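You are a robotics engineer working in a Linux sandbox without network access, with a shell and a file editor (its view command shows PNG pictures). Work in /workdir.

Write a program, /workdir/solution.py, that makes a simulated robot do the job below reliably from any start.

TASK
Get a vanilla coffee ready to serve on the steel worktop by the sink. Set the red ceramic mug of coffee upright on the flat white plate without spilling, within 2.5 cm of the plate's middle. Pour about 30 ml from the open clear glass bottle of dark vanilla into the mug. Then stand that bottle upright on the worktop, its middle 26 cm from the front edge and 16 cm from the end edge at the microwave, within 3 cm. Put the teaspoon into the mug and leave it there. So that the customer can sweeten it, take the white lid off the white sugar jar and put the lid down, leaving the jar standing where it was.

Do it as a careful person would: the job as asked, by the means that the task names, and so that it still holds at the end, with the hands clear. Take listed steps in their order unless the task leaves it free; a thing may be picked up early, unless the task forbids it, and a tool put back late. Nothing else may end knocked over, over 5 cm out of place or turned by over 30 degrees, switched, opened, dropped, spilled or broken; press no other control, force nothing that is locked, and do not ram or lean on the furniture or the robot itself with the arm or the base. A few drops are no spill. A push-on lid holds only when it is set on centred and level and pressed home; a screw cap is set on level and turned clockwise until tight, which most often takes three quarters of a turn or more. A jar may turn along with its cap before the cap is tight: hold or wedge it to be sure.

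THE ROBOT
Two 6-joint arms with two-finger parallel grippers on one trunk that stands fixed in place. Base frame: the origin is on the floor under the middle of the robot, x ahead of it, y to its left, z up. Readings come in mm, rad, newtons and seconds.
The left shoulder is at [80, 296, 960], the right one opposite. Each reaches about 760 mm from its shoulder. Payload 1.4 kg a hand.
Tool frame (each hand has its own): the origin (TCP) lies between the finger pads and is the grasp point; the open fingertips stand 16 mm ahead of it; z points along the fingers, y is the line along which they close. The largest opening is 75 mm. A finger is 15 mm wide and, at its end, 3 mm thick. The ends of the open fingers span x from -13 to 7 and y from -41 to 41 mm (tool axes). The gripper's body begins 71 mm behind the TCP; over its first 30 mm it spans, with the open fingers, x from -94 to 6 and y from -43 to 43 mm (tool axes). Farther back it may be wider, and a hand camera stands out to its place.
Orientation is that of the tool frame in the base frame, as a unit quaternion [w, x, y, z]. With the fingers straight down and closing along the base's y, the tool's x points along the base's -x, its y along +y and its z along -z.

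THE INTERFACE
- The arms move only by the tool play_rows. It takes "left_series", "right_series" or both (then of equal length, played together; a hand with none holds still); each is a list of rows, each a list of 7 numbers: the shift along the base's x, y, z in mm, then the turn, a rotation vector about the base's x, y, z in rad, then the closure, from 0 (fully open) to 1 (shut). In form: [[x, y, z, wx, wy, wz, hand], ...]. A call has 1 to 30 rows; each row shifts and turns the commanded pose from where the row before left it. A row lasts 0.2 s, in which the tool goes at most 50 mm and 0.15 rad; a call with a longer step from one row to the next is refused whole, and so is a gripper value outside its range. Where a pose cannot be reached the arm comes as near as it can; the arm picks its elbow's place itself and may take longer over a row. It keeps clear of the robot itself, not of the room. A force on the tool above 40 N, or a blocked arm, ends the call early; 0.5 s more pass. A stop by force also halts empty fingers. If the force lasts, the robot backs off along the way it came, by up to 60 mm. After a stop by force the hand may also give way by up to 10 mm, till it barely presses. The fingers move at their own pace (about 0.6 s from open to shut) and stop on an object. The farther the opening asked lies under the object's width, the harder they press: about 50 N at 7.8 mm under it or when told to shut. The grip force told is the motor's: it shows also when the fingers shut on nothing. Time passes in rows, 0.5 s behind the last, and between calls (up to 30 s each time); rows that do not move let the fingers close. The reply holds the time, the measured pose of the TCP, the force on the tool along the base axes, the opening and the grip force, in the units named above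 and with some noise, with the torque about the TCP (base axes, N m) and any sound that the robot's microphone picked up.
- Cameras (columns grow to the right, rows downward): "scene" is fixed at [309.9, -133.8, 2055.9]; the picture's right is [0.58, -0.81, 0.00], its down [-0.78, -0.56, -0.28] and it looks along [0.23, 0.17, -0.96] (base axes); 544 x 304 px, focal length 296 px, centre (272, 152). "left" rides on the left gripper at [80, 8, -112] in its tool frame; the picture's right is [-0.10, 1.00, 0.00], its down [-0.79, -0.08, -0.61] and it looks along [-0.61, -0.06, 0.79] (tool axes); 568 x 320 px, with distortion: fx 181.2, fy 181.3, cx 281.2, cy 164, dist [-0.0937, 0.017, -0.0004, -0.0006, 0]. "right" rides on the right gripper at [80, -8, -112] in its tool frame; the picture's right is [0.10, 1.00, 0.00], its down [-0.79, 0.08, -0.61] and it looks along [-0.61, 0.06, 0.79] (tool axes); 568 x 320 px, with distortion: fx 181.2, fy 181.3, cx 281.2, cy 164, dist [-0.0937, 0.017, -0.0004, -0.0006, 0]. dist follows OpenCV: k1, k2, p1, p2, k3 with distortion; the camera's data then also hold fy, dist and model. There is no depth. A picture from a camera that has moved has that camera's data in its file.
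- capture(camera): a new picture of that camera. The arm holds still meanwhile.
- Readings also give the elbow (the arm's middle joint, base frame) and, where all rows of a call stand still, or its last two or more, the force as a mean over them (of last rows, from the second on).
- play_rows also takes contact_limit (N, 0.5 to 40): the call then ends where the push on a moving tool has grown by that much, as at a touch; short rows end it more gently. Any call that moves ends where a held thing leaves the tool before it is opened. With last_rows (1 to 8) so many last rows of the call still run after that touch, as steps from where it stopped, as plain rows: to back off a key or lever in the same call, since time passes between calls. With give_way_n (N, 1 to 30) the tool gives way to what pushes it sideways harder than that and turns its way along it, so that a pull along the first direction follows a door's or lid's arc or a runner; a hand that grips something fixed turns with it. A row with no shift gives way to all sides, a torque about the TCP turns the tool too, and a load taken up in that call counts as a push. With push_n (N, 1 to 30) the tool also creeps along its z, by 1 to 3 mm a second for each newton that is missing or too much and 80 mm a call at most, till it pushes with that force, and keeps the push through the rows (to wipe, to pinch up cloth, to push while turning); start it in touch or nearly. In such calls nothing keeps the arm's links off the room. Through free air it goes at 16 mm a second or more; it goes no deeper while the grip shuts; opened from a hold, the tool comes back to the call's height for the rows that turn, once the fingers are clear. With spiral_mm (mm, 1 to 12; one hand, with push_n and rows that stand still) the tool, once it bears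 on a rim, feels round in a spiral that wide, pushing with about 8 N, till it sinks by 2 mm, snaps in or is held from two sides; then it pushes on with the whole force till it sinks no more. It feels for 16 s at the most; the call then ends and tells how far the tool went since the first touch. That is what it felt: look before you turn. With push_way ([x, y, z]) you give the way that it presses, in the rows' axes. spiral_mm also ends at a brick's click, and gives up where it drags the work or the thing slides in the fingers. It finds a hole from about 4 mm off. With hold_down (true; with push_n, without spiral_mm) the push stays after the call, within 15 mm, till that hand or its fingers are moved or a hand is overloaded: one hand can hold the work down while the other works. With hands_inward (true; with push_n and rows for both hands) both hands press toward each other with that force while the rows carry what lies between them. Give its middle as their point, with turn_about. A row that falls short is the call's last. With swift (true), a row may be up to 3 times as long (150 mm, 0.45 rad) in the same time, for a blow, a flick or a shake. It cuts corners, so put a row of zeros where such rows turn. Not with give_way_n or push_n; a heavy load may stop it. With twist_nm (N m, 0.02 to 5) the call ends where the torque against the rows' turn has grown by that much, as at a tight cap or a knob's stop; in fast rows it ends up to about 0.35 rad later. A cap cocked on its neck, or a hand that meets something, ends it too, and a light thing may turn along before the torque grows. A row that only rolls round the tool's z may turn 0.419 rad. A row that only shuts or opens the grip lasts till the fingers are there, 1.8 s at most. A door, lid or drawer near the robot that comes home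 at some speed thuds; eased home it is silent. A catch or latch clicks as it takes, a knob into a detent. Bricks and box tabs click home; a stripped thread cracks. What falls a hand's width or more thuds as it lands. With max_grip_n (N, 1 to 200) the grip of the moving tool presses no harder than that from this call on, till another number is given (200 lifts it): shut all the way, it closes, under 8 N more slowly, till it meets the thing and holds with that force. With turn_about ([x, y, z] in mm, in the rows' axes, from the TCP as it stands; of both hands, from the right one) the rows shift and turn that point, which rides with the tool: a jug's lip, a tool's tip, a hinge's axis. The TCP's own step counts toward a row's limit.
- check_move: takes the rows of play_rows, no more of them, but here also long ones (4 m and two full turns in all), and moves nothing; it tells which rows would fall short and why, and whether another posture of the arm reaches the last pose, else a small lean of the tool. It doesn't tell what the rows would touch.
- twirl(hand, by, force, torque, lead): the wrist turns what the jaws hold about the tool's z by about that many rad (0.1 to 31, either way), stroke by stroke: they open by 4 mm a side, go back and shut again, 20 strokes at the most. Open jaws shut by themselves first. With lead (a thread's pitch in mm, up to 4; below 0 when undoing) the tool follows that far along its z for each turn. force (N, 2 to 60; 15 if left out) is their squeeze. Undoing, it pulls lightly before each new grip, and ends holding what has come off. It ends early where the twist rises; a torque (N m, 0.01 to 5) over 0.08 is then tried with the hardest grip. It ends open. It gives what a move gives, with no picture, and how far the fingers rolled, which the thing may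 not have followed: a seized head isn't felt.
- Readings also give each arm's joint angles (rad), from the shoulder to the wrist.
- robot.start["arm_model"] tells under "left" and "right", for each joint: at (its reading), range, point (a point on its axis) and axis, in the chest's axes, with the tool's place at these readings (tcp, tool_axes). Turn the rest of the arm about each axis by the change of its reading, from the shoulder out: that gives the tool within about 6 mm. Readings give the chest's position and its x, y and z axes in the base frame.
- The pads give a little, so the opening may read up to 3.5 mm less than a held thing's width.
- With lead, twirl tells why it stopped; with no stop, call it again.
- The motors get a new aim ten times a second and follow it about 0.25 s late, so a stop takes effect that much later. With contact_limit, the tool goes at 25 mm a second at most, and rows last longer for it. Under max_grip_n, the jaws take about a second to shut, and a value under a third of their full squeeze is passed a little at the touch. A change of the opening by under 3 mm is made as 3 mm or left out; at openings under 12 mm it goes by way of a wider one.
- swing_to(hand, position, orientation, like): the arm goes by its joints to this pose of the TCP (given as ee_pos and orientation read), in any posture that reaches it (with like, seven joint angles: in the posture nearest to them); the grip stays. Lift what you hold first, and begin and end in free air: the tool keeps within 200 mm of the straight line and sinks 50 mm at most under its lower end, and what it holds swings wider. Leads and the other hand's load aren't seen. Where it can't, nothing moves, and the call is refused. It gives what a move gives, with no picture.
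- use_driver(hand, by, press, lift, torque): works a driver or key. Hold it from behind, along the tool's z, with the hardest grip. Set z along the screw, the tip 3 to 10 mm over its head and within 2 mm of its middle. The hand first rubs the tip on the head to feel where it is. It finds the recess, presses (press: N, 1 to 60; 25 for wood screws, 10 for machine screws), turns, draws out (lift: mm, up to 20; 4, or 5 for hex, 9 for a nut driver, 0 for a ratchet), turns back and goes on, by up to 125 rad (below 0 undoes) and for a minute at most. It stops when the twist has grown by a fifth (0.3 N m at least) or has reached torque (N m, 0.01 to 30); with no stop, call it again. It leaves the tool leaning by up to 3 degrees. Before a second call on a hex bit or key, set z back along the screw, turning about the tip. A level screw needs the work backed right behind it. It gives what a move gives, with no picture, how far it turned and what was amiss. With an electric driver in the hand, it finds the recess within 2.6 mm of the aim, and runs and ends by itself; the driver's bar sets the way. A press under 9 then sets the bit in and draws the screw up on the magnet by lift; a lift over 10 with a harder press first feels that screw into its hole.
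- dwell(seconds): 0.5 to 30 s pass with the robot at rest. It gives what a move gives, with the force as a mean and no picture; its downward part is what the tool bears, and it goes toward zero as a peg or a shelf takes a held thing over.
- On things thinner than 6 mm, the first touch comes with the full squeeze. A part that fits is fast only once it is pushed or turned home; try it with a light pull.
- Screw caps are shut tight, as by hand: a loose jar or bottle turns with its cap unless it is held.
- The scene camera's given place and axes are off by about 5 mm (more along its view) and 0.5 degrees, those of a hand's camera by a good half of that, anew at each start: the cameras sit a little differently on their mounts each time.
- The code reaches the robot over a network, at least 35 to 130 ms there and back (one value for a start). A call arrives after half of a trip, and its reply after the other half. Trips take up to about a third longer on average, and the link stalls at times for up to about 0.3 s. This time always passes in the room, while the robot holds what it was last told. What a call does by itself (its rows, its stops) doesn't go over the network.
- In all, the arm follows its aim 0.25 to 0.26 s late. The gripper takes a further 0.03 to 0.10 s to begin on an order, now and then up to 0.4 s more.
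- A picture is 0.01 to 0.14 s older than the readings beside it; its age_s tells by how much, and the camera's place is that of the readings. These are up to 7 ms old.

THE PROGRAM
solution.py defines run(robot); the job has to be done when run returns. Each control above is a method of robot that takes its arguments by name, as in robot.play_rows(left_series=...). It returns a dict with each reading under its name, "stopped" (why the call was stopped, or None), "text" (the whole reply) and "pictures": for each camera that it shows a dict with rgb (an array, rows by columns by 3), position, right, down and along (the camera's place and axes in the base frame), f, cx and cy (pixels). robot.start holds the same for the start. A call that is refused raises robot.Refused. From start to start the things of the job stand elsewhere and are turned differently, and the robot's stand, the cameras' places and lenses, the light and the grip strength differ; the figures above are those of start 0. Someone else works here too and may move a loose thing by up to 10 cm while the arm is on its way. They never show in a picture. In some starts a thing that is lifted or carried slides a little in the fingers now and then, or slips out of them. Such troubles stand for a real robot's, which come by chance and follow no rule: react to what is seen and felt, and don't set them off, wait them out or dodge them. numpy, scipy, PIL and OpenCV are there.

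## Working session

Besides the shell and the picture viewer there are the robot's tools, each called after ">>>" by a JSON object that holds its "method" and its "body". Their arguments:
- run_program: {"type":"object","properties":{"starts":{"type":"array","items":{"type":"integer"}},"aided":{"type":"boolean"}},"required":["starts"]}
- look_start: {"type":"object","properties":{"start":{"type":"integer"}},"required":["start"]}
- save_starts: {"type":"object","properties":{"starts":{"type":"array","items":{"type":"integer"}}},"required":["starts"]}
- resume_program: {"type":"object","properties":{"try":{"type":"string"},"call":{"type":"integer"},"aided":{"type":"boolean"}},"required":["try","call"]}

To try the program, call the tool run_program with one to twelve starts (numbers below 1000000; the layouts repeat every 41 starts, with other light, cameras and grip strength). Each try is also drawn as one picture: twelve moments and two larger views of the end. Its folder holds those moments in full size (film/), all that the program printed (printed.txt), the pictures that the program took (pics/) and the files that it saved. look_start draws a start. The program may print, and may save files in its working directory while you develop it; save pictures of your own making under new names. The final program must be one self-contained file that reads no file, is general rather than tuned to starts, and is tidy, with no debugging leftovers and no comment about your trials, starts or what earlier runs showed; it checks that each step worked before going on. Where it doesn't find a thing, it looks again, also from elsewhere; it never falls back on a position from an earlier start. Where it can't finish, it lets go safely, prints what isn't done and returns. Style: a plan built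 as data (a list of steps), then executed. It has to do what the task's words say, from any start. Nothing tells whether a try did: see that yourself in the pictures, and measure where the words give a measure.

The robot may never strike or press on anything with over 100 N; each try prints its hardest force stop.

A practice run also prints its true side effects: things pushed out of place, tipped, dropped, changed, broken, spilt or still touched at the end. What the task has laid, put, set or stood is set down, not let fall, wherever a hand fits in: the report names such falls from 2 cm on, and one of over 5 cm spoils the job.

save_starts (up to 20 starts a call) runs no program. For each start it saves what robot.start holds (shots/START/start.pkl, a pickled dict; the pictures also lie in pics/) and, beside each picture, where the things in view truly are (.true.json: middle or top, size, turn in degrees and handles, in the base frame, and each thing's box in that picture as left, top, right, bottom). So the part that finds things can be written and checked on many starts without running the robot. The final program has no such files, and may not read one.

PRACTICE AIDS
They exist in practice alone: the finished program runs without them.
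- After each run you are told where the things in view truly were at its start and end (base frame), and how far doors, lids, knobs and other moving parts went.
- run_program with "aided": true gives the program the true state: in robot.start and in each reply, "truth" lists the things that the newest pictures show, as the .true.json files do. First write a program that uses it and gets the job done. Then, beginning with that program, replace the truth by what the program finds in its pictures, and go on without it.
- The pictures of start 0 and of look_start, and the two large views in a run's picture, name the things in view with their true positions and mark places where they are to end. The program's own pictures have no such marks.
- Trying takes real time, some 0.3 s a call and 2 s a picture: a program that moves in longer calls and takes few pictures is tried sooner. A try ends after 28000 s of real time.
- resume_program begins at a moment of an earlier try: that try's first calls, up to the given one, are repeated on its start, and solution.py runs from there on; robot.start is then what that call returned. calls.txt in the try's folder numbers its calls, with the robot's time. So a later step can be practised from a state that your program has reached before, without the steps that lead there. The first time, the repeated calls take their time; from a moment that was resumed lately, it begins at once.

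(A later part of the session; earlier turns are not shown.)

```bash
cd /workdir; cat src/c_see.py
```

```text
# ---------------------------------------------------------------- pictures

TOP = 910.0     # the worktop's height


class Camera:
    """A camera and its errors: its turn and shift on the mount, then its arm's joint offsets."""

    def __init__(self, name, arm=None):
        self.name, self.arm = name, arm
        self.spread = np.array([0.2] * 3 + [2] * 3 + [0.6, 0.7, 0.9, 2, 2.5, 3] if arm else
                               [0.4] * 3 + [4, 4, 8])
        self.errors = np.zeros(len(self.spread))

    def correct(self, change):
        self.errors = self.errors + change
        if self.arm:
            self.arm.offsets = self.errors[6:]

    def locate(self, told):
        """The true pose for a told one, and how each error turns it and shifts it."""
        frames = []
        if self.arm:
            joints = solve_joints(self.name, told @ inv(self.arm.mount))[0] + self.arm.offsets
            frames = joint_frames(self.name, joints)
            told = frames[-1] @ self.arm.mount
        pose = told @ shift(*self.errors[3:6]) @ twist(self.errors[:3])
        axes = [frame[:3, axis] for frame, axis in zip(frames, JOINT_AXES)]
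        swings = [np.radians(np.cross(axis, origin(pose) - origin(frame)))
                  for axis, frame in zip(axes, frames)]
        return (pose, np.column_stack([pose[:3, :3], np.zeros((3, 3))] + axes),
                np.column_stack([np.zeros((3, 3)), pose[:3, :3]] + swings))


class View:
    """One picture with its camera's pose, its edges and its colours."""

    def __init__(self, camera, picture, screens):
        self.camera, self.told = camera, camera_pose(picture)
        self.focal = np.array([picture["f"], picture.get("fy", picture["f"])])
        self.centre = np.array([picture["cx"], picture["cy"]])
        self.lens = np.array(picture.get("dist", np.zeros(5)), float)
        self.rgb = picture["rgb"].astype(np.float32)
        self.height, self.width = self.rgb.shape[:2]
        self.locate()
        self.rays = self.pixel_rays(4)
        self.screened = self.range_map(screens)
        self.edges, self.colours = edge_map(self.rgb), colour_maps(self.rgb)
        self.segments = self.lines()

    def locate(self):
        self.pose, self.turns, self.shifts = self.camera.locate(self.told)

    def pixel_rays(self, step):
        rows, across = np.mgrid[:self.height:step, :self.width:step] + (step - 1) / 2
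        matrix = np.column_stack([np.vstack([np.diag(self.focal), (0, 0)]), (*self.centre, 1)])
        flat = cv2.undistortPointsIter(columns(across, rows).reshape(-1, 1, 2), matrix, self.lens,
                                       None, None, (cv2.TERM_CRITERIA_COUNT, 30, 0))
        rays = columns(*flat.reshape(*rows.shape, 2).transpose(2, 0, 1), 1)
        return rays / norm(rays, axis=-1, keepdims=True)

    def range_map(self, balls):
        """For every fourth pixel, how far it is to the nearest of the balls."""
        balls = placed(inv(self.pose), balls)
        balls = balls[norm(balls[:, :3], axis=1) > balls[:, 3] + 10]
        along = self.rays @ balls[:, :3].T
        hit = (along > 0) & ((balls[:, :3] ** 2).sum(1) - along ** 2 < (balls[:, 3] + 3) ** 2)
        ranges = np.where(hit, along, 1e4).min(-1, initial=1e4).astype(np.float32)
        return cv2.erode(cv2.morphologyEx(ranges, cv2.MORPH_OPEN, np.ones((5, 5))), np.ones((2, 2)))

    def project(self, points):
        """The pixel columns and rows of points that are given in the camera's frame."""
        depth = np.maximum(points[..., 2], 1)
        x, y = np.clip(points[..., 0] / depth, -4, 4), np.clip(points[..., 1] / depth, -4, 4)
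        k1, k2, p1, p2, k3 = self.lens
        square = x * x + y * y
        gain = 1 + square * (k1 + square * (k2 + square * k3)) + 2 * (p1 * y + p2 * x)
        return (self.focal[0] * (x * gain + p2 * square) + self.centre[0],
                self.focal[1] * (y * gain + p1 * square) + self.centre[1])

    def shows(self, points, across, rows, ranges):
        inside = (across > 2) & (across < self.width - 3) & (rows > 2) & (rows < self.height - 3)
        screen = ranges[np.clip(rows / 4, 0, ranges.shape[0] - 1).astype(int),
                        np.clip(across / 4, 0, ranges.shape[1] - 1).astype(int)]
        return inside & (points[..., 2] > 20) & (screen ** 2 > np.einsum("...i,...i", points, points))

    def lines(self):
        """The straight edges: their planes' normals, their middles' rays, their lengths in px."""
        focal = 1.1 * self.focal[0]
        half = np.array([self.width, self.height]) * (0.67 if self.lens.any() else 0.55)
        rows, across = np.mgrid[-half[1]:half[1], -half[0]:half[0]]
        grey = sampled(cv2.GaussianBlur(self.rgb.mean(2), (0, 0), 0.5),
                       *self.project(columns(across, rows, focal)))
        light = np.log(grey + 25)
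        detail = np.tanh(4 * (light - cv2.GaussianBlur(light, (0, 0), 6)))
        found = cv2.createLineSegmentDetector().detect((128 + 126 * detail).astype(np.uint8))[0]
        ends = (np.zeros((0, 2, 2)) if found is None else found.reshape(-1, 2, 2)) - half
        lengths = norm(ends[:, 0] - ends[:, 1], axis=1)
        rays = columns(ends[..., 0], ends[..., 1], focal)
        middles = rays.mean(1) / norm(rays.mean(1), axis=1, keepdims=True)
        normals = np.cross(rays[:, 0], rays[:, 1])
        keep = (lengths > 12) & self.shows(5000 * middles, *self.project(5000 * middles), self.screened)
        return normals[keep] / norm(normals[keep], axis=1, keepdims=True), middles[keep], lengths[keep]

    def squareness(self, slack):
        """The turn by which the straight edges miss the base's axes, and how firmly they tell it."""
        normals, middles, lengths = self.segments
        normals = normals @ self.pose[:3, :3].T
        sines = np.sqrt(np.maximum(1 - (middles @ self.pose[:3, :3].T) ** 2, 0.05))
        line, axis = np.arange(len(normals)), np.abs(normals / sines).argmin(1)
        miss = np.degrees(normals / sines)[line, axis]
        slope = np.cross(normals, np.eye(3)[axis]) / sines[line, axis, None]
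        weight = (np.minimum(lengths, 120) / 19 / (1 + (miss / np.hypot(slack, 15 / lengths)) ** 2)) ** 2
        doubt = inv(slope.T @ (slope * weight[:, None]) + 1e-6 * np.eye(3))
        return doubt @ slope.T @ (weight * miss), inv(doubt + 0.25 ** 2 * np.eye(3))


def sampled(image, across, rows):
    """The image's values at a two-dimensional array of places."""
    return cv2.remap(image, across.astype(np.float32), rows.astype(np.float32),
                     cv2.INTER_LINEAR, borderMode=cv2.BORDER_REPLICATE)


def edge_map(rgb):
    """Per pixel, the edge's strength times (cos, sin) of twice its normal's angle."""
    light = np.log(cv2.GaussianBlur(rgb, (0, 0), 0.6) + 20)
    dx, dy = (cv2.Scharr(light, cv2.CV_32F, *order) / 32 for order in ((1, 0), (0, 1)))
    doubled = np.dstack([(dx * dx - dy * dy).mean(2), (2 * dx * dy).mean(2)])
    strength = np.sqrt(norm(doubled, axis=2, keepdims=True)) + 1e-6
    sharp = doubled / (strength * (strength + 0.035))
    return 0.6 * sharp + 0.6 * cv2.GaussianBlur(sharp, (0, 0), 1.8)


def colour_maps(rgb):
    """Per pixel, how well (0 to 1) it fits each colour's name."""
    smooth = cv2.GaussianBlur(rgb, (0, 0), 0.7) + 8
    level = smooth.mean(2)
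    plain = (level > 50) & (level < 235)
    cast = np.median((smooth / level[..., None])[plain], axis=0) if plain.any() else np.ones(3)
    red, green, blue = np.log(smooth / cast.astype(np.float32)).transpose(2, 0, 1)
    light = np.log(level) - cv2.blur(np.log(level), (61, 61))
    speck = np.maximum(*(cv2.morphologyEx(np.log(level), kind, np.ones((13, 13)))
                         for kind in (cv2.MORPH_TOPHAT, cv2.MORPH_BLACKHAT)))

    def rising(value, low, high):
        return np.clip((value - low) / (high - low), 0, 1)

    tinted = rising(np.maximum(np.abs(red - green), np.abs(green - blue)), 0.12, 0.3)
    return {"red": rising(red - np.maximum(green, blue), 0.3, 0.7),
            "green": rising(green - np.maximum(red, blue), 0.15, 0.45),
            "beige": rising(green - blue, 0.04, 0.16) * (1 - rising(np.abs(red - green), 0.15, 0.3)),
            "white": rising(light, -0.3, 0.5) * (1 - tinted),
            "dark": rising(-light, 0.1, 0.8),
            "speck": cv2.GaussianBlur(rising(speck, 0.06, 0.25), (0, 0), 0.8)}


# ---------------------------------------------------------------- the things' shapes

@dataclass(frozen=True)
class Round:
    """A thing that is round about its z, with its foot at z = 0."""
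    profile: tuple          # (height, radius) from the foot up
    rims: tuple             # (height, radius) of circles that show from above
    bands: tuple            # (height, radius) of circles that show on the near side
    colour: str
    coloured: tuple         # between these heights
    weight: float = 0.0     # N

    @property
    def height(self):
        return self.profile[-1][0]

    @property
    def radius(self):
        return max(radius for _, radius in self.profile)

    def radius_at(self, height):
        return np.interp(height, *zip(*self.profile))

    def posts(self):
        """Upright cylinders that enclose it, as (x, y, top, radius)."""
        tops = (0.75 * self.height, self.height) if self.profile[-1][1] < 0.5 * self.radius else (self.height,)
        return columns(0, 0, tops, (self.radius, 0.7 * self.radius)[:len(tops)])

    def balls(self):
        """Balls that fill it."""
        size = min(self.radius, self.height / 2, 16)
        balls = []
        for height in np.linspace(size, self.height - size, int(np.ceil(self.height / size / 1.5))):
            radius = self.radius_at(height + size / 2)
            for ring in np.arange(max(radius - size, 0), -1e-6, -2.5 * size):
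                angles = np.linspace(0, 360, int(ring / 3.5) + 1, endpoint=False)
                balls.append(columns(ring * cos(angles), ring * sin(angles), height, min(size, radius)))
        return np.vstack(balls)

    def outline(self, eye, fine):
        """Points and tangents of the edges seen from the eye, and which of them face it."""
        toward, away, up = bearing(eye[:, :1], eye[:, 1:2]), norm(eye[:, :2], axis=1)[:, None], eye[:, 2:]
        parts = []
        count = int(self.height / 14 * fine) if self.height > 25 else 0
        heights = (np.arange(count) + 0.5) / max(count, 1) * self.height
        radii = self.radius_at(heights)
        slopes = (self.radius_at(heights + 2) - self.radius_at(heights - 2)) / 4
        graze = (radii + slopes * (up - heights)) / np.maximum(away, 1)
        for sign in (-1, 1):
            angle = toward + sign * np.degrees(np.arccos(np.clip(graze, -1, 1)))
            x, y = cos(angle), sin(angle)
            parts.append((columns(radii * x, radii * y, heights), columns(slopes * x, slopes * y, 1),
                          np.abs(graze) < 0.95))
        for height, radius in self.rims + self.bands:
            count = int(np.clip(radius / 2.5, 8, 28) * fine)
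            rim = (height, radius) in self.rims
            angle = np.linspace(-180, 180, count, endpoint=False) if rim else np.linspace(-70, 70, count // 2)
            x, y = cos(toward + angle), sin(toward + angle)
            facing = (away * cos(angle) > 1.3 * radius) | (rim & (up > height))
            parts.append((columns(radius * x, radius * y, height), columns(-y, x, 0), facing))
        return [np.concatenate(part, 1) for part in zip(*parts)]

    def patches(self, eye):
        """Points on its coloured surface, and points just beside it."""
        toward = bearing(eye[:, :1], eye[:, 1:2])
        if self.height < 25:
            heights, angles = combos([self.height], np.arange(0, 360, 45))
            on, off = 0.8 * self.radius, self.radius + 10
            beside = angles
        else:
            heights, angles = combos(np.linspace(*self.coloured, 3), [-40, -15, 15, 40])
            on, off = self.radius_at(heights), self.radius_at(heights) + 10
            beside = 90 * np.sign(angles)
        return (columns(on * cos(toward + angles), on * sin(toward + angles), heights),
                columns(off * cos(toward + beside), off * sin(toward + beside), heights))


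class Spoon:
    """The teaspoon: its bowl's middle is over the origin and its handle runs along -x."""
    # Along, half width and height of its edge, from the bowl's tip to the handle's end.
    edge = np.array([(22, 0, 10), (19, 7, 10), (10, 12.5, 9.5), (-3, 14.7, 9), (-16, 12.5, 9.5),
                     (-26, 5, 11.5), (-35, 2.7, 13), (-50, 3, 10.5), (-70, 3.3, 7), (-90, 4.2, 4),
                     (-112, 5.5, 2), (-118, 2, 2)], float)
    height, radius, colour, weight = 14, 15, "speck", 0.2

    def at(self, along):
        return np.array([np.interp(-along, -self.edge[:, 0], column) for column in self.edge.T]).T

    def posts(self):
        return np.array([(x, 0, 13, 8 if x < -20 else 15) for x in range(6, -118, -20)], float)

    def balls(self):
        along, width, height = self.at(np.array([12, 0, -12, *range(-28, -119, -11)])).T
        return columns(along, 0, np.maximum(height - 2, width * 0.8), np.maximum(width * 0.8, 4))

    def outline(self, eye, fine):
        along = np.concatenate([np.linspace(21, -23, 6 * fine), np.linspace(-34, -114, 7 * fine)])
        sides = np.array([(1, 1, 1), (1, -1, 1)])[:, None]
        points = (self.at(along) * sides).reshape(-1, 3)
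        tangents = ((self.at(along + 1) - self.at(along - 1)) * sides).reshape(-1, 3)
        return points, tangents / norm(tangents, axis=1)[:, None], np.ones((len(eye), len(points)))

    def patches(self, eye):
        on = [(16, 0), (7, 10), (7, -10), (-10, 10), (-10, -10), (-3, 0),
              (-35, 0), (-55, 0), (-75, 0), (-90, 0), (-102, 0), (-113, 0)]
        off = [(40, 0), (55, 0), (-138, 0), (-153, 0), (22, 30), (22, -30), (-20, 28), (-20, -28),
               (-60, 22), (-60, -22), (-105, 20), (-105, -20)]
        return (columns(along, across, self.at(along)[:, 2])
                for along, across in map(np.transpose, (on, off)))


JAR_BODY = ((0, 31), (5, 31.5), (42, 31.5), (57, 24.3), (85, 22.4), (118, 28.2))
SPOON_BOWL = Round(((0, 14), (7, 14)), (), (), "speck", (0, 7))
SHAPES = {
    "mug": Round(((0, 35), (6, 36), (95, 39.5)), ((95, 38),), ((1, 35),), "red", (15, 80), 4.0),
    "soap": Round(((0, 33), (123, 33), (141, 20), (153, 12), (190, 10)), (), ((0, 33),), "green", (8, 125)),
    "plate": Round(((0, 70), (20, 100)), ((19.5, 100),), (), "white", (0, 20)),
    "jar": Round(JAR_BODY + ((119.5, 33), (145, 33)), ((144.5, 32.5),), ((0, 31), (119.5, 33)),
                 None, (90, 140), 2.2),
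    "bowl": Round(((0, 36), (8, 36), (33, 62.5), (50, 69.5), (66, 75.5)), ((66, 75.5),), ((0, 36),),
                  None, (35, 62)),
    "bottle": Round(((0, 24), (4, 25), (90, 25), (110, 22), (128, 15), (140, 11.5), (154, 11.5)),
                    ((154, 11),), ((1, 24), (18.5, 25), (70, 25)), "beige", (25, 64), 1.8),
    "spoon": Spoon(),
    "cap": Round(((0, 14.5), (16, 14.5)), ((16, 14.5),), ((0, 14.5),), "dark", (0, 16)),
    "open jar": Round(JAR_BODY + ((135, 28.5),), ((135, 28),), ((0, 31),), None, (0, 0), 2.0),
    "lid": Round(((0, 33), (25.5, 33)), ((25, 32.5),), ((0, 33),), "white", (5, 22), 0.2),
}
HANDLE_POSTS = np.array([(50, 0, 88, 11), (66, 0, 88, 11)], float)      # in the mug's frame
HANDLE_BALLS = np.array([(50, 0, 80, 9), (66, 0, 72, 9), (70, 0, 55, 9), (62, 0, 36, 9), (47, 0, 26, 9)], float)


def eye_in(local):
    """Where the camera is in a thing's frame, given that frame's poses in the camera's."""
    return -np.einsum("nij,ni->nj", local[:, :3, :3], origin(local))


def colour_fit(view, shape, poses, ranges):
    """How much better the shape's colour fits on it than beside it (up to 1), at each pose."""
    if not shape.colour:
        return np.zeros(len(poses))
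    local = inv(view.pose) @ poses
    on, off = (placed(local, patch) for patch in shape.patches(eye_in(local)))
    colour, pixels = view.colours[shape.colour], view.project(on)
    contrast = sampled(colour, *pixels) - sampled(colour, *view.project(off))
    return (contrast * view.shows(on, *pixels, ranges)).mean(1)


def edge_fit(view, shape, poses, ranges, fine=1):
    """The share of the shape's outline that lies on edges, and the share that would show."""
    local = inv(view.pose) @ poses
    points, tangents, facing = shape.outline(eye_in(local), fine)
    ahead, points = placed(local, points + tangents), placed(local, points)
    across, rows = view.project(points)
    dx, dy = np.subtract(view.project(ahead), (across, rows))
    edge = sampled(view.edges, across, rows)
    fit = (edge[..., 0] * (dy * dy - dx * dx) - edge[..., 1] * 2 * dx * dy) / (dx * dx + dy * dy + 1e-9)
    weight = facing * view.shows(points, across, rows, ranges) / np.maximum(facing.sum(1), 1)[:, None]
    return (weight * fit).sum(1), weight.sum(1)


def best_fit(score, spread, rounds=6, count=120):
    """The parameters that score best, sought by narrowing a cloud of trials around zero."""
    random = np.random.default_rng(0)
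    middle, cloud = np.zeros(len(spread)), np.diag(np.square(spread, dtype=float))
    for _ in range(rounds):
        trials = random.multivariate_normal(middle, cloud, count)
        best = trials[np.argsort(-score(trials))[:count // 8]]
        cloud = 0.8 * (best - middle).T @ (best - middle) / len(best) + 0.03 * cloud
        middle = best.mean(0)
    return middle


def worktop_edge(views, axis, places, span):
    """Where the plain worktop begins, going inward through the places along x or y (axis 0, 1)."""
    along, inward = np.meshgrid(np.linspace(*span, 80), places, indexing="ij")
    grid = columns(inward, along, TOP) if axis == 0 else columns(along, inward, TOP)
    votes = np.zeros(len(places))
    for view in views:
        points = placed(inv(view.pose), grid)
        pixels = view.project(points)
        light = np.log(sampled(view.rgb, *pixels).mean(2) + 15)
        step = np.tanh(ndimage.gaussian_filter1d(light, 1.5, axis=1, order=1) / 0.03)
        shown = view.shows(points, *pixels, view.screened)
        line = (step * shown).sum(0) / (shown.sum(0) + 15)
        beyond = np.roll(ndimage.maximum_filter1d(np.abs(line), 25), -20)
        votes += ndimage.gaussian_filter1d(np.maximum(np.maximum(line, -0.6 * line) - beyond, 0), 2)
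    return places[votes.argmax()], votes
```

```bash
cd /workdir; cat src/d_world.py src/e_plan.py
```

```text
# ---------------------------------------------------------------- what stands where

@dataclass(eq=False)
class Thing:
    """A thing for as long as it stays in one place."""
    name: str
    pose: np.ndarray
    sightings: list = field(default_factory=list)     # (view, its middle in the camera's frame)
    shadows: dict = field(default_factory=dict)       # view: range map

    @property
    def shape(self):
        return SHAPES[self.name]

    @property
    def middle(self):
        return origin(self.pose @ shift(z=self.shape.height / 2))

    def balls(self):
        return placed(self.pose, self.shape.balls())


class World:
    """Keeps the cameras' errors and the things' places in agreement with all pictures."""

    def __init__(self, robot, arms):
        self.robot, self.arms = robot, arms
        self.cameras = {name: Camera(name, arms.get(name)) for name in ("scene", *arms)}
        self.views, self.things, self.landmarks = [], {}, []
        self.corner = None      # where the worktop's front edge meets its end edge

    def take(self, name):
        picture = self.robot.capture(camera=name)["pictures"][name]
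        screens = np.vstack([arm_balls(arm.side, arm.joints, arm.opening) for arm in self.arms.values()])
        self.views.append(View(self.cameras[name], picture, screens))
        return self.views[-1]

    def put(self, name, pose):
        self.things[name] = Thing(name, pose)
        self.landmarks.append(self.things[name])
        return self.things[name]

    def adjust(self, slacks=(0.5, 0.4, 0.4)):
        """Corrects the cameras and the things' places together, by robust least squares."""
        cameras = list(self.cameras.values())
        ends = np.cumsum([0] + [len(camera.errors) for camera in cameras])
        slots = {camera: slice(*ends[index:index + 2]) for index, camera in enumerate(cameras)}
        seen = [thing for thing in self.landmarks if thing.sightings]
        spread = np.concatenate([camera.spread for camera in cameras] + [np.full(2 * len(seen), 15.0)])
        for slack in slacks:
            errors = np.concatenate([camera.errors for camera in cameras] + [np.zeros(2 * len(seen))])
            terms = []
            for view in self.views:
                slope = np.zeros((3, len(spread)))
                slope[:, slots[view.camera]] = view.turns
                terms.append((slope, *view.squareness(slack)))
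            for index, thing in enumerate(seen):
                for view, sighting in thing.sightings:
                    ray = view.pose[:3, :3] @ sighting
                    slope = np.zeros((3, len(spread)))
                    slope[:, slots[view.camera]] = view.shifts + np.radians(np.cross(view.turns.T, ray).T)
                    slope[:2, ends[-1] + 2 * index:][:, :2] = -np.eye(2)
                    miss, firm = origin(view.pose) + ray - thing.middle, firmness(view, thing, ray)
                    terms.append((slope, miss, firm / (1 + miss @ firm @ miss / 9)))
            change = -np.linalg.solve(
                np.diag(spread ** -2) + sum(slope.T @ firm @ slope for slope, _, firm in terms),
                errors / spread ** 2 + sum(slope.T @ firm @ miss for slope, miss, firm in terms))
            for camera in cameras:
                camera.correct(change[slots[camera]])
            for thing, step in zip(seen, change[ends[-1]:].reshape(-1, 2)):
                thing.pose = shift(*step) @ thing.pose
            for view in self.views:
                view.locate()

    def ranges(self, view, name):
        """The view's range map of the arms and of all things but the named one."""
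        others = [thing for thing in self.things.values() if thing.name != name]
        for thing in others:
            if view not in thing.shadows:
                thing.shadows[view] = view.range_map(thing.balls())
        shadows = np.min([view.screened + 1e4] + [thing.shadows[view] for thing in others], axis=0)
        if SHAPES[name].radius < 20:        # a small thing is lost next to a large one's outline
            shadows = cv2.erode(shadows, np.ones((3, 3))) - 60
        return np.minimum(view.screened, shadows)

    def scorer(self, name, views, fine=1):
        """A function that tells how well the views bear out the thing at each of some poses."""
        shape, ranges = SHAPES[name], [self.ranges(view, name) for view in views]

        def score(poses):
            fit, shown = np.sum([edge_fit(view, shape, poses, screen, fine)
                                 for view, screen in zip(views, ranges)], axis=0)
            colour = sum(colour_fit(view, shape, poses, screen) for view, screen in zip(views, ranges))
            share = 0.67 if name == "spoon" else 0.33
            inside = self.on_worktop(poses[:, 0, 3], poses[:, 1, 3], -5) | (name != "spoon")
            return inside * 1.5 * ((1 - share) * fit + share * colour) / (0.7 * shown + 0.1 + 0.3 * len(views))
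        return score

    def search(self, name, views, low, high, level=TOP):
        """The best pose for a thing between two corners of the worktop, and its score."""
        shape, score = SHAPES[name], self.scorer(name, views)
        x, y = combos(*(np.arange(start, end, 6.0) for start, end in zip(low, high)))
        free = self.on_worktop(x, y, -5)
        for other in self.things.values():
            if other.name != name and abs(other.pose[2, 3] - level) < 2:
                apart = np.hypot(x - other.pose[0, 3], y - other.pose[1, 3])
                free &= apart > 0.8 * (shape.radius + other.shape.radius)
        poses = shift(x[free], y[free], level)
        if shape.colour:
            probe = SPOON_BOWL if name == "spoon" else shape
            colour = sum(colour_fit(view, probe, poses, self.ranges(view, name)) for view in views)
            poses = poses[np.argsort(-colour)[:120 if name == "spoon" else 2000]]
        if name == "spoon":
            poses = (poses[:, None] @ turn(2, np.arange(0, 360, 6))).reshape(-1, 4, 4)
        scores = np.concatenate([score(part) for part in np.array_split(poses, len(poses) // 2000 + 1)])
        found = []
        for _ in range(4):
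            pose = poses[scores.argmax()]
            scores[norm(origin(poses) - origin(pose), axis=1) < 20] = -1
            found.append(self.polish(name, views, pose))
        self.dbg = sorted(found, key=lambda pair: -pair[1])
        return max(found, key=lambda pair: pair[1])

    def polish(self, name, views, pose, spread=4.0):
        score = self.scorer(name, views, 2)

        def moved(trials):
            return shift(*trials.T[:2]) @ pose @ turn(2, trials.T[2] * (name == "spoon"))
        pose = moved(best_fit(lambda trials: score(moved(trials)), [spread] * 3, 4, 64))
        return pose, score(pose[None])[0]

    def sight(self, thing, view, spread=5.0):
        """Notes where this one view puts the thing's middle, if it shows enough of it."""
        ranges, shape = self.ranges(view, thing.name), thing.shape
        if edge_fit(view, shape, thing.pose[None], ranges)[1][0] < 0.6:
            return None

        def score(steps):
            poses = shift(*steps.T) @ thing.pose
            fit, shown = edge_fit(view, shape, poses, ranges, 2)
            return (fit / np.maximum(shown, 0.6) + 0.3 * colour_fit(view, shape, poses, ranges)
                    - 0.004 * ((steps / spread) ** 2).sum(1))
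        step = best_fit(score, [spread] * 3)
        self.dbg = score(step[None])[0]
        if score(step[None])[0] < 0.3:
            return None
        thing.sightings.append((view, placed(inv(view.pose), thing.middle[None] + step)[0]))
        return thing.middle + step

    def on_worktop(self, x, y, margin):
        """Whether places lie this far inside the flat part between the microwave and the sink."""
        depth, length = x - self.corner[0], self.corner[1] - y
        return ((depth > margin) & (depth < 570 - margin) & (length > margin) &
                ((length < 760 - margin) | (depth < 80 - margin)))

    def find_corner(self, views):
        front = worktop_edge(views, 0, np.arange(200, 700, 2.0), (-400, 200))[0]
        end = worktop_edge(views, 1, np.arange(820, 0, -2.0), (front + 10, front + 400))[0]
        self.corner = np.array([front, end])


def firmness(view, thing, ray):
    """How firmly a sighting along this ray fixes a thing: well across the ray, less along it."""
    distance = norm(ray)
    pixel = distance / view.focal[0]
    across = np.hypot(0.5 * pixel, 0.7)
    along = np.hypot(0.5 * pixel / thing.shape.radius, 0.015) * distance
    lengthwise = np.outer(ray, ray) / distance ** 2
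    return (np.eye(3) - lengthwise) / across ** 2 + lengthwise / along ** 2


# ---------------------------------------------------------------- keeping clear

COMFORT, TIGHT = 25.0, 6.0      # clearance that is ample, and the least that is accepted
HOME = (25, -35, 90, 82, -20, 12)


def mirrored(side, joints):
    """The left arm's joints, for either arm."""
    sign = SIDES[side]
    return np.array(joints, float) * (sign, 1, 1, 1, sign, sign)


def fittings(corner):
    """Boxes around the room's fittings as (low corner, high corner); the first is the worktop."""
    front, end = corner
    far = 3000
    return np.array([((front - 5, -far, 0), (far, far, TOP)),
                     ((front + 80, -far, 0), (far, end - 775, TOP + 6)),            # sink's rim
                     ((front + 300, end - 1120, 0), (far, end - 980, TOP + 380)),   # tap
                     ((front, -far, 0), (far, end - 1350, TOP + 300)),              # beyond the sink
                     ((front - 40, end + 15, 0), (far, far, TOP + 15)),             # trolley
                     ((front + 135, end + 90, 0), (far, far, TOP + 230)),           # microwave
                     ((front + 590, -far, 0), (far, far, far)),                     # wall
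                     ((-far, -far, 0), (140, far, 905)),                            # robot's stand
                     ((-far, -40, 0), (0, 40, far))], np.float32)                   # its mast


def box_gap(points, box):
    outside = [np.maximum(low - values, values - high) for values, low, high in zip(points, *box)]
    return np.sqrt(sum(np.maximum(gap, 0) ** 2 for gap in outside)) + np.minimum(np.max(outside, 0), 0)


def post_gap(points, post):
    x, y, top, radius = post
    beside, above = np.sqrt((points[0] - x) ** 2 + (points[1] - y) ** 2) - radius, points[2] - top
    return np.where((beside > 0) & (above > 0), np.sqrt(beside ** 2 + above ** 2), np.maximum(beside, above))


def ball_gaps(balls, others):
    """For each set of balls, its least distance from the other balls."""
    gaps = cdist(balls[..., :3].reshape(-1, 3), others[:, :3]) - others[:, 3]
    return (gaps.min(1).reshape(balls.shape[:-1]) - balls[..., 3]).min(-1)


class Space:
    """The room that one arm has, with this opening and load, when the named things don't count."""

    def __init__(self, world, arm, opening, load=np.zeros((0, 4)), skip=(), others=None):
        self.arm, self.opening, self.load, self.others = arm, opening, load, others
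        self.boxes = fittings(world.corner)
        posts = [placed(thing.pose, thing.shape.posts())
                 for thing in world.things.values() if thing.name not in skip]
        if "mug" in world.things and "handle" not in skip:
            posts.append(placed(world.things["mug"].pose, HANDLE_POSTS))
        self.posts = np.vstack(posts + [np.zeros((0, 4))]).astype(np.float32)

    def gaps(self, joints, touching=True):
        """The clearance at each set of joints; fingers and load may be touching the worktop."""
        balls = arm_balls(self.arm.side, joints, self.opening, self.load)
        *points, radii = np.moveaxis(balls, -1, 0).astype(np.float32)
        over = 2.5 * (box_gap(points, self.boxes[0]) - radii)
        if touching:
            over = over[:, len(finger_balls(0)):balls.shape[1] - len(self.load)]
        gaps = np.full_like(radii, 1e3)
        for box in self.boxes[1:]:
            gaps = np.minimum(gaps, box_gap(points, box))
        for post in self.posts:
            gaps = np.minimum(gaps, post_gap(points, post))
        gaps = np.minimum((gaps - radii).min(1), over.min(1))
        return gaps if self.others is None else np.minimum(gaps, ball_gaps(balls, self.others))

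    def comfort(self, poses, most=COMFORT):
        """For tool poses, the lesser of clearance and room in the joints; far below 0 out of reach."""
        joints, room = solve_joints(self.arm.side, poses, self.arm.offsets)
        comfort = np.where(room > 0.3, np.minimum(TIGHT + 2 * room, most), -100.0).ravel()
        within = np.flatnonzero(comfort > 0)
        for part in np.array_split(within, len(within) // 500 + 1):
            if len(part):
                comfort[part] = np.minimum(comfort[part], self.gaps(joints.reshape(-1, 6)[part]))
        return comfort.reshape(room.shape)

    def along(self, poses):
        """The least comfort along each row of tool poses."""
        comfort = np.where((solve_joints(self.arm.side, poses, self.arm.offsets)[1] > 0.3).all(-1),
                           COMFORT, -100.0)
        for index in range(poses.shape[-3]):
            open_ = comfort > 0
            comfort[open_] = np.minimum(comfort[open_], self.comfort(poses[open_][:, index]))
        return comfort


def route(start, goal, nodes, scale, clearance, wanted, dislike=lambda states: 0):
    """The best way from start to goal through some of the nodes, as closely spaced states."""
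    least = min(TIGHT, clearance(np.array([start, goal])).min()) - 2
    nodes = np.vstack([start, goal, nodes[clearance(nodes) > TIGHT + 4][:300]])
    lengths = cdist(nodes * scale, nodes * scale)
    costs, tested = lengths * (1 + np.add.outer(dislike(nodes), dislike(nodes)) / 2) + 20, set()

    def leg(first, second):
        return np.linspace(nodes[first], nodes[second], int(lengths[first, second] / 12) + 2)
    for attempt in range(700):
        totals, before = dijkstra(costs, indices=0, return_predecessors=True)
        if np.isinf(totals[1]):
            break
        way = [1]
        while way[0]:
            way.insert(0, before[way[0]])
        legs = list(zip(way, way[1:]))
        if tested.issuperset(legs):
            return np.vstack([leg(*pair)[1:] for pair in legs])
        for first, second in set(legs) - tested:
            tested |= {(first, second), (second, first)}
            gaps = clearance(leg(first, second))
            toll = 1 + (12 if attempt < 150 else 0) * np.mean(np.maximum(1 - gaps / wanted, 0) ** 2)
            costs[first, second] *= toll if gaps.min() > least else np.inf
            costs[second, first] = costs[first, second]
    raise Trouble("no free way was found")


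def free_route(space, start, goal):
    """Joints along a way for an arm that is free to turn its hand."""
    random = np.random.default_rng(0)
    low, high = LOWEST + space.arm.offsets, HIGHEST + space.arm.offsets
    shares = np.clip(random.uniform(-0.3, 1.3, (900, 1)), 0, 1)
    scatter = random.normal(size=(900, 6)) * (15, 22, 22, 25, 20, 20) * random.uniform(0.1, 1.3, (900, 1))
    nodes = np.clip(start + shares * (goal - start) + scatter, low, high)
    nodes[:, 2] = np.maximum(nodes[:, 2], 25)
    return route(start, goal, nodes, np.array([8, 7, 7, 4, 3, 2]),
                 lambda joints: space.gaps(joints, touching=False), 50)


def level_route(space, grasp, start, goal):
    """Tool poses along a low way for a thing that stays upright."""
    def state(pose):
        radial = bearing(*(origin(pose) - arm_base(space.arm.side))[:2])
        yaw = bearing(*pose[:2, 0])
        heading = bearing(*(pose @ grasp)[:2, 1]) - 90
        return np.append(origin(pose), yaw + radial + wrap(heading - radial) - heading)

    def tools(states):
        return shift(*states.T[:3]) @ turn(2, states.T[3]) @ grasp
    first, last = state(start), state(goal)
    facing = bearing(*grasp[:2, 1]) - 90
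    for end in (first, last):
        end[3] = wrap(end[3] + facing) - facing
    floor = min(first[2], last[2])
    random = np.random.default_rng(0)
    shares = np.clip(random.uniform(-0.2, 1.2, (1500, 1)), 0, 1)
    scatter = random.normal(size=(1500, 4)) * (110, 110, 70, 25) * random.uniform(0.1, 1.3, (1500, 1))
    nodes = first + shares * (last - first) + scatter
    nodes[:, 2] = np.maximum(nodes[:, 2], floor)
    return tools(route(first, last, nodes, np.array([1, 1, 1, 2]),
                       lambda states: space.comfort(tools(states)), 22,
                       lambda states: (states[:, 2] - floor) / 50))


# ---------------------------------------------------------------- ways to hold the things

@dataclass(frozen=True, eq=False)
class Grasp:
    """How a hand takes a thing; the poses are the tool's, in the thing's frame."""
    tool: np.ndarray
    standoff: np.ndarray    # where the last look is taken and the straight approach begins
    opening: float
    width: tuple            # the least and the most that the shut fingers may read
    cost: float = 0.0

    def turned(self, pose):
        return replace(self, tool=pose @ self.tool, standoff=pose @ self.standoff)

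    def approach(self):
        return straight(self.tool, self.standoff, 4)


def side_grasp(pitch, height, ahead, back, up, width, cost=0.0):
    """Takes a round thing from its side, with its axis so far ahead of the TCP."""
    tool = shift(-ahead, 0, height) @ aimed(0, pitch)
    return Grasp(tool, shift(-back, 0, up) @ tool, WIDEST, width, cost)


def rim_grasp(pitch, depth, side, cost):
    """Pinches the mug's wall, one finger inside but well above the coffee."""
    chord = depth / np.tan(np.radians(pitch)) + 13 * sin(pitch)
    width = 39 - np.sqrt(35.5 ** 2 - chord ** 2 / 4)
    corner = shift(chord / 2 - 13 * sin(pitch), side * (39 - width / 2), 95 - depth)
    tool = corner @ aimed(0, pitch) @ shift(-7, 0, -16)
    return Grasp(tool, shift(-45, 0, 55) @ tool, width + 22, (1.5, width + 8), cost)


def spoon_grasp(pitch, yaw, cost):
    """Takes the spoon's handle with the fingertips on the worktop; at yaw 180 the bowl is behind."""
    tool = shift(-88) @ turn(2, yaw) @ shift(3 - 9 * (pitch > 75)) @ aimed(0, pitch) @ shift(-7, 0, -16)
    return Grasp(tool, shift(z=45) @ tool @ shift(z=-15), 30, (1.5, 15), cost)


POURING = [side_grasp(pitch, height, 0, back, up, (42, 54), cost + (up > 50))
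           for pitch, height, cost in ((22, 65, 0), (27, 62, 1), (17, 72, 2))
           for back, up in ((65, 12), (35, 105))]
GRASPS = {
    "mug": [rim_grasp(pitch, depth, side, cost) for side in (-1, 1)
            for pitch, depth, cost in ((50, 24, 0), (65, 24, 1), (35, 22, 2), (25, 19, 7))],
    "bottle": POURING + [side_grasp(pitch, height, ahead, 55, 5, (36, 54), 4 + ahead / 2)
                         for pitch, height in ((11, 82), (5, 94), (1, 103)) for ahead in (0, 9, 18)],
    "spoon": [spoon_grasp(pitch, yaw, cost) for yaw in (180, 0)
              for pitch, cost in ((90, 0), (80, 0), (70, 1), (55, 2), (42, 4))],
    "jar": [side_grasp(24, 48, 9, 62, 12, (55, 67))],
    "lid": [side_grasp(pitch, 19, 5, 62, 25, (58, 70), cost) for pitch, cost in ((50, 0), (42, 1), (60, 1))],
}
SPINS = turn(2, np.arange(0, 360, 8))


def spins(name):
    """The turns about z after which a thing is, to a grasp, the same."""
    return SPINS[:1] if name == "spoon" else SPINS


def load_balls(name, tool):
    """The balls of a held thing in the tool frame, given the tool's pose in the thing's."""
    balls = SHAPES[name].balls()
    return placed(inv(tool), np.vstack([balls, HANDLE_BALLS]) if name == "mug" else balls)
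```

```bash
cd /workdir; cat src/z_dev.py; echo ------; cat x2.py; echo ------; cat dv.py; echo ------; cat rl.py; echo -----; cat lay.py; echo ----; cat t2.py; ls runs
```

```text
import pickle as _pickle, time as _time, traceback as _tb
class _Recorder:
    def __init__(self, robot):
        self.robot, self.Refused, self.start = robot, robot.Refused, robot.start
        self.log = [("start", {}, self._pack(robot.start), None)]
    def _pack(self, reply):
        out = dict(reply)
        out["pictures"] = {c: {**p, "rgb": cv2.imencode(".png", np.ascontiguousarray(p["rgb"]))[1].tobytes()} for c, p in (reply.get("pictures") or {}).items()}
        return out
    def __getattr__(self, name):
        def call(**kw):
            reply = getattr(self.robot, name)(**kw)
            self.log.append((name, kw, self._pack(reply), _tag()))
            return reply
        return call
def _tag():
    import sys
    f = sys._getframe(2); names = []; info = {}
    while f:
        names.append(f.f_code.co_name)
        if f.f_code.co_name == "play" and "self" in f.f_locals:
            a = f.f_locals["self"]
            info = dict(side=a.side, aim=np.array(f.f_locals["aims"][-1]), before=np.array(a.aim), offsets=a.offsets.copy(), held=getattr(a.held, "name", None), bearing=a.bearing, grasp=a.grasp)
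        f = f.f_back
    info["stack"] = [n for n in names[::-1] if not n.startswith(("<", "_"))]
    return info
_run = run
def run(robot):
    rec = _Recorder(robot); t = _time.time(); c = _time.process_time()
    try:
        _run(rec)
    except Exception:
        print(_tb.format_exc()[-900:])
    finally:
        _pickle.dump(rec.log, open("log.pkl", "wb"))
        print("calls", len(rec.log), "real %.0f cpu %.0f" % (_time.time() - t, _time.process_time() - c))
------

def run(robot):
    readings=dict(robot.start)
    arms={s:Arm(robot,s,readings) for s in SIDES};w=World(robot,arms)
    for a in arms.values():
        p=a.pose;up=shift(z=1110-p[2,3])@p
        q=solve_joints(a.side,straight(p,up,5))[0]
        a.glide(np.vstack([np.clip(q[1:],LOWEST+2,HIGHEST-2),mirrored(a.side,HOME)]))
    for c in w.cameras: w.take(c)
    for a in arms.values():
        for P in[(10,0,62,83,-35,38),(-35,8,60,83,20,-25)]:
            a.glide([mirrored(a.side,P)]);w.take(a.side)
        a.glide([mirrored(a.side,HOME)])
    w.adjust((4,3,2,1.5,1,.7,.5,.4))
    L,R=arms['left'],arms['right']
    def go(a,T):
        q,m=solve_joints(a.side,T,a.offsets);assert m>0,(m,q)
        a.glide([q-a.offsets]);a.glide([a.aim+q-a.joints])
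    go(L,shift(440,100,1230)@aimed(0,25))
    go(R,shift(330,-130,1290)@aimed(0,15))
    for roll in (0,90,-90):
        go(L,shift(400,20,1250)@aimed(-20,0,roll));w.take('right');w.take('left')
    go(L,shift(440,100,1230)@aimed(0,0))
    go(R,shift(360,-130,1270)@aimed(65,10,0))
    for g in (75,0):
      L.gap=g
      for roll in (0,90,-90):
        go(L,shift(400,20,1240)@aimed(-20,0,roll));w.take('right');w.take('left')
    L.gap=75
    go(L,shift(400,20,1240)@aimed(-75,0,0));w.take('right');w.take('left')
------
import sys,time,glob
from rl import *
from mont import mont
from lay import layout
for f in sorted(glob.glob('/workdir/src/[a-y]_*.py')): exec(compile(open(f).read(),f,'exec'))
np.set_printoptions(precision=1,suppress=True,linewidth=200)
NAMES={'mug':'mug','plate':'side plate','bottle':'vanilla bottle','jar':'sugar jar','cap':'brown vanilla cap','spoon':'teaspoon','lid':'white sugar lid'}
def truepos(t,n):
    c=np.array(t['centre'][:2],float)
    if n=='mug': c-=19*np.array([cos(t['yaw']),sin(t['yaw'])])
    if n=='spoon': c+=48*np.array([cos(t['yaw']),sin(t['yaw'])])
    return c
class Feed:
    def capture(self,camera): return self.o
def survey_views(run):
    L=rlog(run);readings=dict(L[0][2]);arms={s:Arm(None,s,readings) for s in SIDES};f=Feed();w=World(f,arms)
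    for n,kw,o,tag in L[1:]:
        if n=='capture': f.o=o;w.take(kw['camera'])
        else: readings.update(o)
    w.adjust((4,3,2,1.5,1,.7,.5,.4))
    return w
def draw(v,items,mask=False,scale=1):
    im=v.rgb[:,:,::-1].astype(np.uint8).copy()
    if mask:
        m=cv2.resize(v.screened,(v.width,v.height),interpolation=0)<9000;im[m]=im[m]//2+np.array([80,40,0],np.uint8)
    im=cv2.resize(im,None,fx=scale,fy=scale,interpolation=cv2.INTER_CUBIC)
    for shape,pose in items:
        local=(inv(v.pose)@pose)[None];eye=origin(inv(local))
        P,_,F=shape.outline(eye,2);P=placed(local,P);F=F>0;a,r=v.project(P)
        for x,y in zip(a[F],r[F]):
            if -9<x<999 and -9<y<999: cv2.circle(im,(int((x+.5)*scale),int((y+.5)*scale)),0 if scale<2 else 1,(0,255,255),-1)
    return im if v.camera.name=='scene' else im[::-1,::-1]
------
import pickle,cv2,numpy as np
def rlog(run):
    L=pickle.load(open(f'/workdir/runs/{run}/log.pkl','rb'))
    for n,kw,o,tag in L:
        for p in o['pictures'].values(): p['rgb']=cv2.imdecode(np.frombuffer(p['rgb'],np.uint8),-1)
    return L
-----
import json,pickle,glob,numpy as np
def layout(s):
    T={}
    for ss in (s,s+41):
        for f in glob.glob(f'/workdir/shots/{ss}/pics/*.true.json'):
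            for x in json.load(open(f))['things']: T.setdefault(x['name'],x)
    return T
if __name__=='__main__':
    for s in range(41):
        T=layout(s);d=pickle.load(open(f'shots/{s}/start.pkl','rb'))
        c=T.get('brown vanilla cap')
        o=f"{s:2d} "+(f"{c['centre'][0]-150:.0f},{c['centre'][1]+70:.0f}" if c else '???')+' '
        for n in ['mug','side plate','vanilla bottle','teaspoon','sugar jar']:
            x=T.get(n)
            o+=f"|{x['centre'][0]:.0f},{x['centre'][1]-(19 if n=='mug' else 0):.0f}"+(f" y{x['yaw']:.0f}" if n=='teaspoon' else '') if x else '|none'
        print(o,np.round(d['left_ee_pos'],-1)[[0,2]].astype(int))
----
from dv import *
runs=sys.argv[1:] or [f'015_start{s}' for s in(0,2,6,8,9,17,25,30,34,37,38)]
W={}
for r in runs:
    w=survey_views(r);T=layout(int(r.split('start')[1])%41);t=time.time();views=w.views
    c=np.array(T['brown vanilla cap']['centre'][:2])+[-150,70]
    w.find_corner(views);sc={}
    for n in SHAPES:
        pose,s=w.search(n,views,w.corner+[0,-850],w.corner+[610,0]);sc[n]=(s,max([0]+[b for a,b in w.dbg if norm(origin(a)-origin(pose))>30]))
        th=w.put(n,pose)
        if n in('mug','soap','plate','jar','bottle'):
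            for v in views: w.sight(th,v)
            w.adjust()
    w.find_corner(views)
    out=r[9:]+' %s'%(w.corner-c)
    for n,th in list(w.things.items())[5:]:
        p=th.pose[:2,3]
        out+=f'|{n[:3]} {sc[n][0]:.2f}/{sc[n][1]:.2f} {len(th.sightings)} '+(str((p-truepos(T[NAMES[n]],n)).round().astype(int)) if n in NAMES else str((p-c).astype(int)))
    print(out,'%.0f'%wrap(bearing(*w.things['spoon'].pose[:2,0])-T['teaspoon']['yaw']),'%.0fs'%(time.time()-t),flush=True)
004_start1
005_start0
006_start0
006_start31
007_start0
008_start0
009_start0
010_start0
011_start0
012_start0
013_start0
014_start0
015_start0
015_start17
015_start18
015_start2
015_start25
015_start30
015_start34
015_start37
015_start38
015_start6
015_start8
015_start9
```

```bash
cd /workdir; python lay.py; cat mont.py; cat util.py; cat runs/014_start0/printed.txt | tail -40; ls runs/014_start0 runs/013_start0; ls old
```

```text
 0 350,500 |494,-142|637,115|742,365|444,26 y35|445,156 [300 880]
 1 300,350 |536,-287|530,-42|669,230|346,-144 y-101|463,185 [ 310 1030]
 2 300,450 |615,-291|530,-80|587,216|421,-264 y76|499,147 [ 310 1030]
 3 350,400 |562,-318|657,-40|778,281|393,-164 y-53|597,152 [300 890]
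 4 450,500 |566,-199|680,16|765,177|534,-10 y-87|577,259 [400 890]
 5 350,400 |519,-292|630,-32|603,126|426,-104 y-136|498,173 [300 890]
 6 350,200 |679,-414|580,-212|749,91|402,-156 y146|435,44 [310 880]
 7 300,350 |536,-233|530,-38|594,115|396,-219 y115|400,183 [ 310 1030]
 8 450,600 |546,-133|705,56|666,362|487,71 y-86|564,294 [310 890]
 9 300,350 |523,-301|611,-90|818,141|367,-164 y19|565,76 [ 310 1030]
10 350,300 |646,-342|619,-140|794,73|463,-331 y-74|444,3 [300 880]
11 350,400 |651,-323|561,-45|683,111|408,-70 y101|493,114 [300 880]
12 350,400 |666,-318|580,-89|601,145|441,-272 y-134|505,203 [300 880]
13 350,400 |681,-314|637,-40|682,149|415,-187 y-64|448,131 [300 890]
14 300,450 |497,-295|527,-73|662,236|344,-212 y122|468,150 [ 310 1030]
15 350,400 |609,-292|589,-16|709,278|437,24 y93|435,246 [300 890]
16 350,400 |491,-284|580,-93|595,91|386,-153 y-114|431,-23 [300 890]
17 350,300 |691,-434|597,-229|657,64|435,-330 y107|403,-115 [300 890]
18 350,600 |604,-144|580,64|696,383|364,8 y-89|396,155 [290 880]
19 300,350 |596,-340|617,-90|703,220|398,-165 y-20|450,190 [ 310 1030]
20 350,400 |526,-319|571,-128|675,151|436,-241 y95|467,48 [300 880]
21 350,400 |653,-334|580,-124|709,135|423,-257 y-108|425,-76 [300 890]
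22 300,350 |512,-271|530,-58|618,257|385,-225 y-96|392,162 [ 310 1030]
23 300,250 |681,-414|561,-190|683,29|342,-157 y107|466,-2 [ 310 1030]
24 300,450 |602,-245|530,-21|646,263|360,-98 y-115|393,203 [ 310 1030]
25 350,300 |471,-453|580,-234|773,10|420,-294 y-180|408,-188 [300 880]
26 300,350 |600,-319|545,-55|541,99|362,-230 y-168|379,154 [ 310 1030]
27 300,250 |620,-458|613,-190|790,46|395,-260 y150|438,-99 [ 310 1030]
28 300,400 |536,-269|530,-5|624,274|393,-193 y88|395,240 [ 310 1030]
29 350,400 |533,-294|698,-47|662,146|490,-66 y43|491,88 [310 890]
30 350,300 |659,-401|560,-154|757,4|377,-171 y-83|567,60 [300 890]
31 350,600 |627,-86|619,160|752,462|431,52 y22|433,228 [300 890]
32 350,350 |629,-363|616,-124|728,119|425,-225 y43|436,1 [300 890]
33 300,350 |498,-376|530,-131|574,34|321,-169 y-82|472,77 [ 310 1030]
34 300,350 |583,-309|445,15|680,203|414,-237 y-163|467,198 [ 300 1030]
35 300,450 |645,-289|530,-62|708,183|363,-223 y21|508,168 [ 310 1030]
36 300,350 |548,-327|526,-78|647,142|337,-147 y-77|389,105 [ 310 1030]
37 350,200 |709,-430|679,-240|747,-34|562,-418 y-43|504,-140 [310 880]
38 300,550 |478,-122|618,110|804,303|360,119 y-148|428,214 [ 310 1030]
39 350,400 |526,-332|580,-83|630,169|437,-156 y-96|395,166 [290 890]
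40 300,400 |633,-258|618,-40|638,240|353,-160 y-174|400,176 [ 310 1030]
import cv2,numpy as np,pickle,sys
def mont(ims,cols,labels=None):
    h=max(i.shape[0] for i in ims); w=max(i.shape[1] for i in ims)
    rows=(len(ims)+cols-1)//cols
    out=np.zeros((rows*h,cols*w,3),np.uint8)
    for k,i in enumerate(ims):
        r,c=divmod(k,cols); out[r*h:r*h+i.shape[0],c*w:c*w+i.shape[1]]=i
        if labels: cv2.putText(out,str(labels[k]),(c*w+4,r*h+16),0,0.5,(0,255,255),1)
    return out
if __name__=='__main__':
    for g in range(3):
        ss=list(range(g*12,g*12+12))
        ims=[pickle.load(open(f'shots/{s}/start.pkl','rb'))['pictures']['scene']['rgb'][:,:,::-1] for s in ss]
        cv2.imwrite(f'v/m{g}.png',mont(ims,3,ss))
    im=pickle.load(open(f'shots/0/start.pkl','rb'))['pictures']['scene']['rgb'][:,:,::-1]
    cv2.imwrite('v/s0.png',cv2.resize(im,None,fx=3,fy=3,interpolation=cv2.INTER_CUBIC))
import cv2,numpy as np,pickle,json
from mont import mont
def load(s):
    d=pickle.load(open(f'/workdir/shots/{s}/start.pkl','rb'))
    t={x['name']:x for x in json.load(open(f'/workdir/shots/{s}/pics/000_scene.true.json'))['things']}
    return d,t
def proj(p,P):
    P=np.asarray(P,float)-p['position']
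    x=P@np.asarray(p['right']);y=P@np.asarray(p['down']);z=P@np.asarray(p['along'])
    x=x/z;y=y/z
    if 'dist' in p:
        k1,k2,p1,p2,k3=p['dist'];r2=x*x+y*y;g=1+k1*r2+k2*r2*r2+k3*r2**3
        x,y=x*g+2*p1*x*y+p2*(r2+2*x*x),y*g+p1*(r2+2*y*y)+2*p2*x*y
    return np.stack([p['f']*x+p['cx'],p.get('fy',p['f'])*y+p['cy']],-1)
def ortho(p,x0,x1,y0,y1,z,res):
    xs=np.arange(x1,x0,-res);ys=np.arange(y1,y0,-res)
    X,Y=np.meshgrid(xs,ys,indexing='ij')
    uv=proj(p,np.stack([X,Y,np.full_like(X,z)],-1)).astype(np.float32)
    return cv2.remap(p['rgb'],uv[...,0],uv[...,1],cv2.INTER_LINEAR)
74 [420.0, -167.0, 1024.0] 72 [] []
77 [419.0, -168.0, 1032.0] 76 [] []
80 [419.0, -169.0, 1033.0] 78 [] []
83 [419.0, -169.0, 1039.0] 81 [] []
86 [418.0, -171.0, 1042.0] 84 [] []
89 [418.0, -172.0, 1046.0] 87 [] []
92 [418.0, -173.0, 1050.0] 90 [] []
95 [419.0, -172.0, 1055.0] 93 [] []
98 [418.0, -172.0, 1058.0] 97 [] []
101 [418.0, -171.0, 1064.0] 100 [] []
104 [419.0, -172.0, 1072.0] 102 [] []
107 [420.0, -173.0, 1074.0] 105 [] []
runs/013_start0:
calls.txt
film
film.png
log.pkl
pics
pp.pkl
printed.txt
solution.py

runs/014_start0:
calls.txt
film
film.png
log.pkl
pics
printed.txt
solution.py
base.py
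base2.py
e1.py
e10.py
e2.py
e3.py
e4.py
e5.py
e6.py
e7.py
e8.py
e9.py
e9lib.py
fit2.py
gv.py
k0.py
loc.pkl
o1.py
prof.py
tbl.py
wall.py
```

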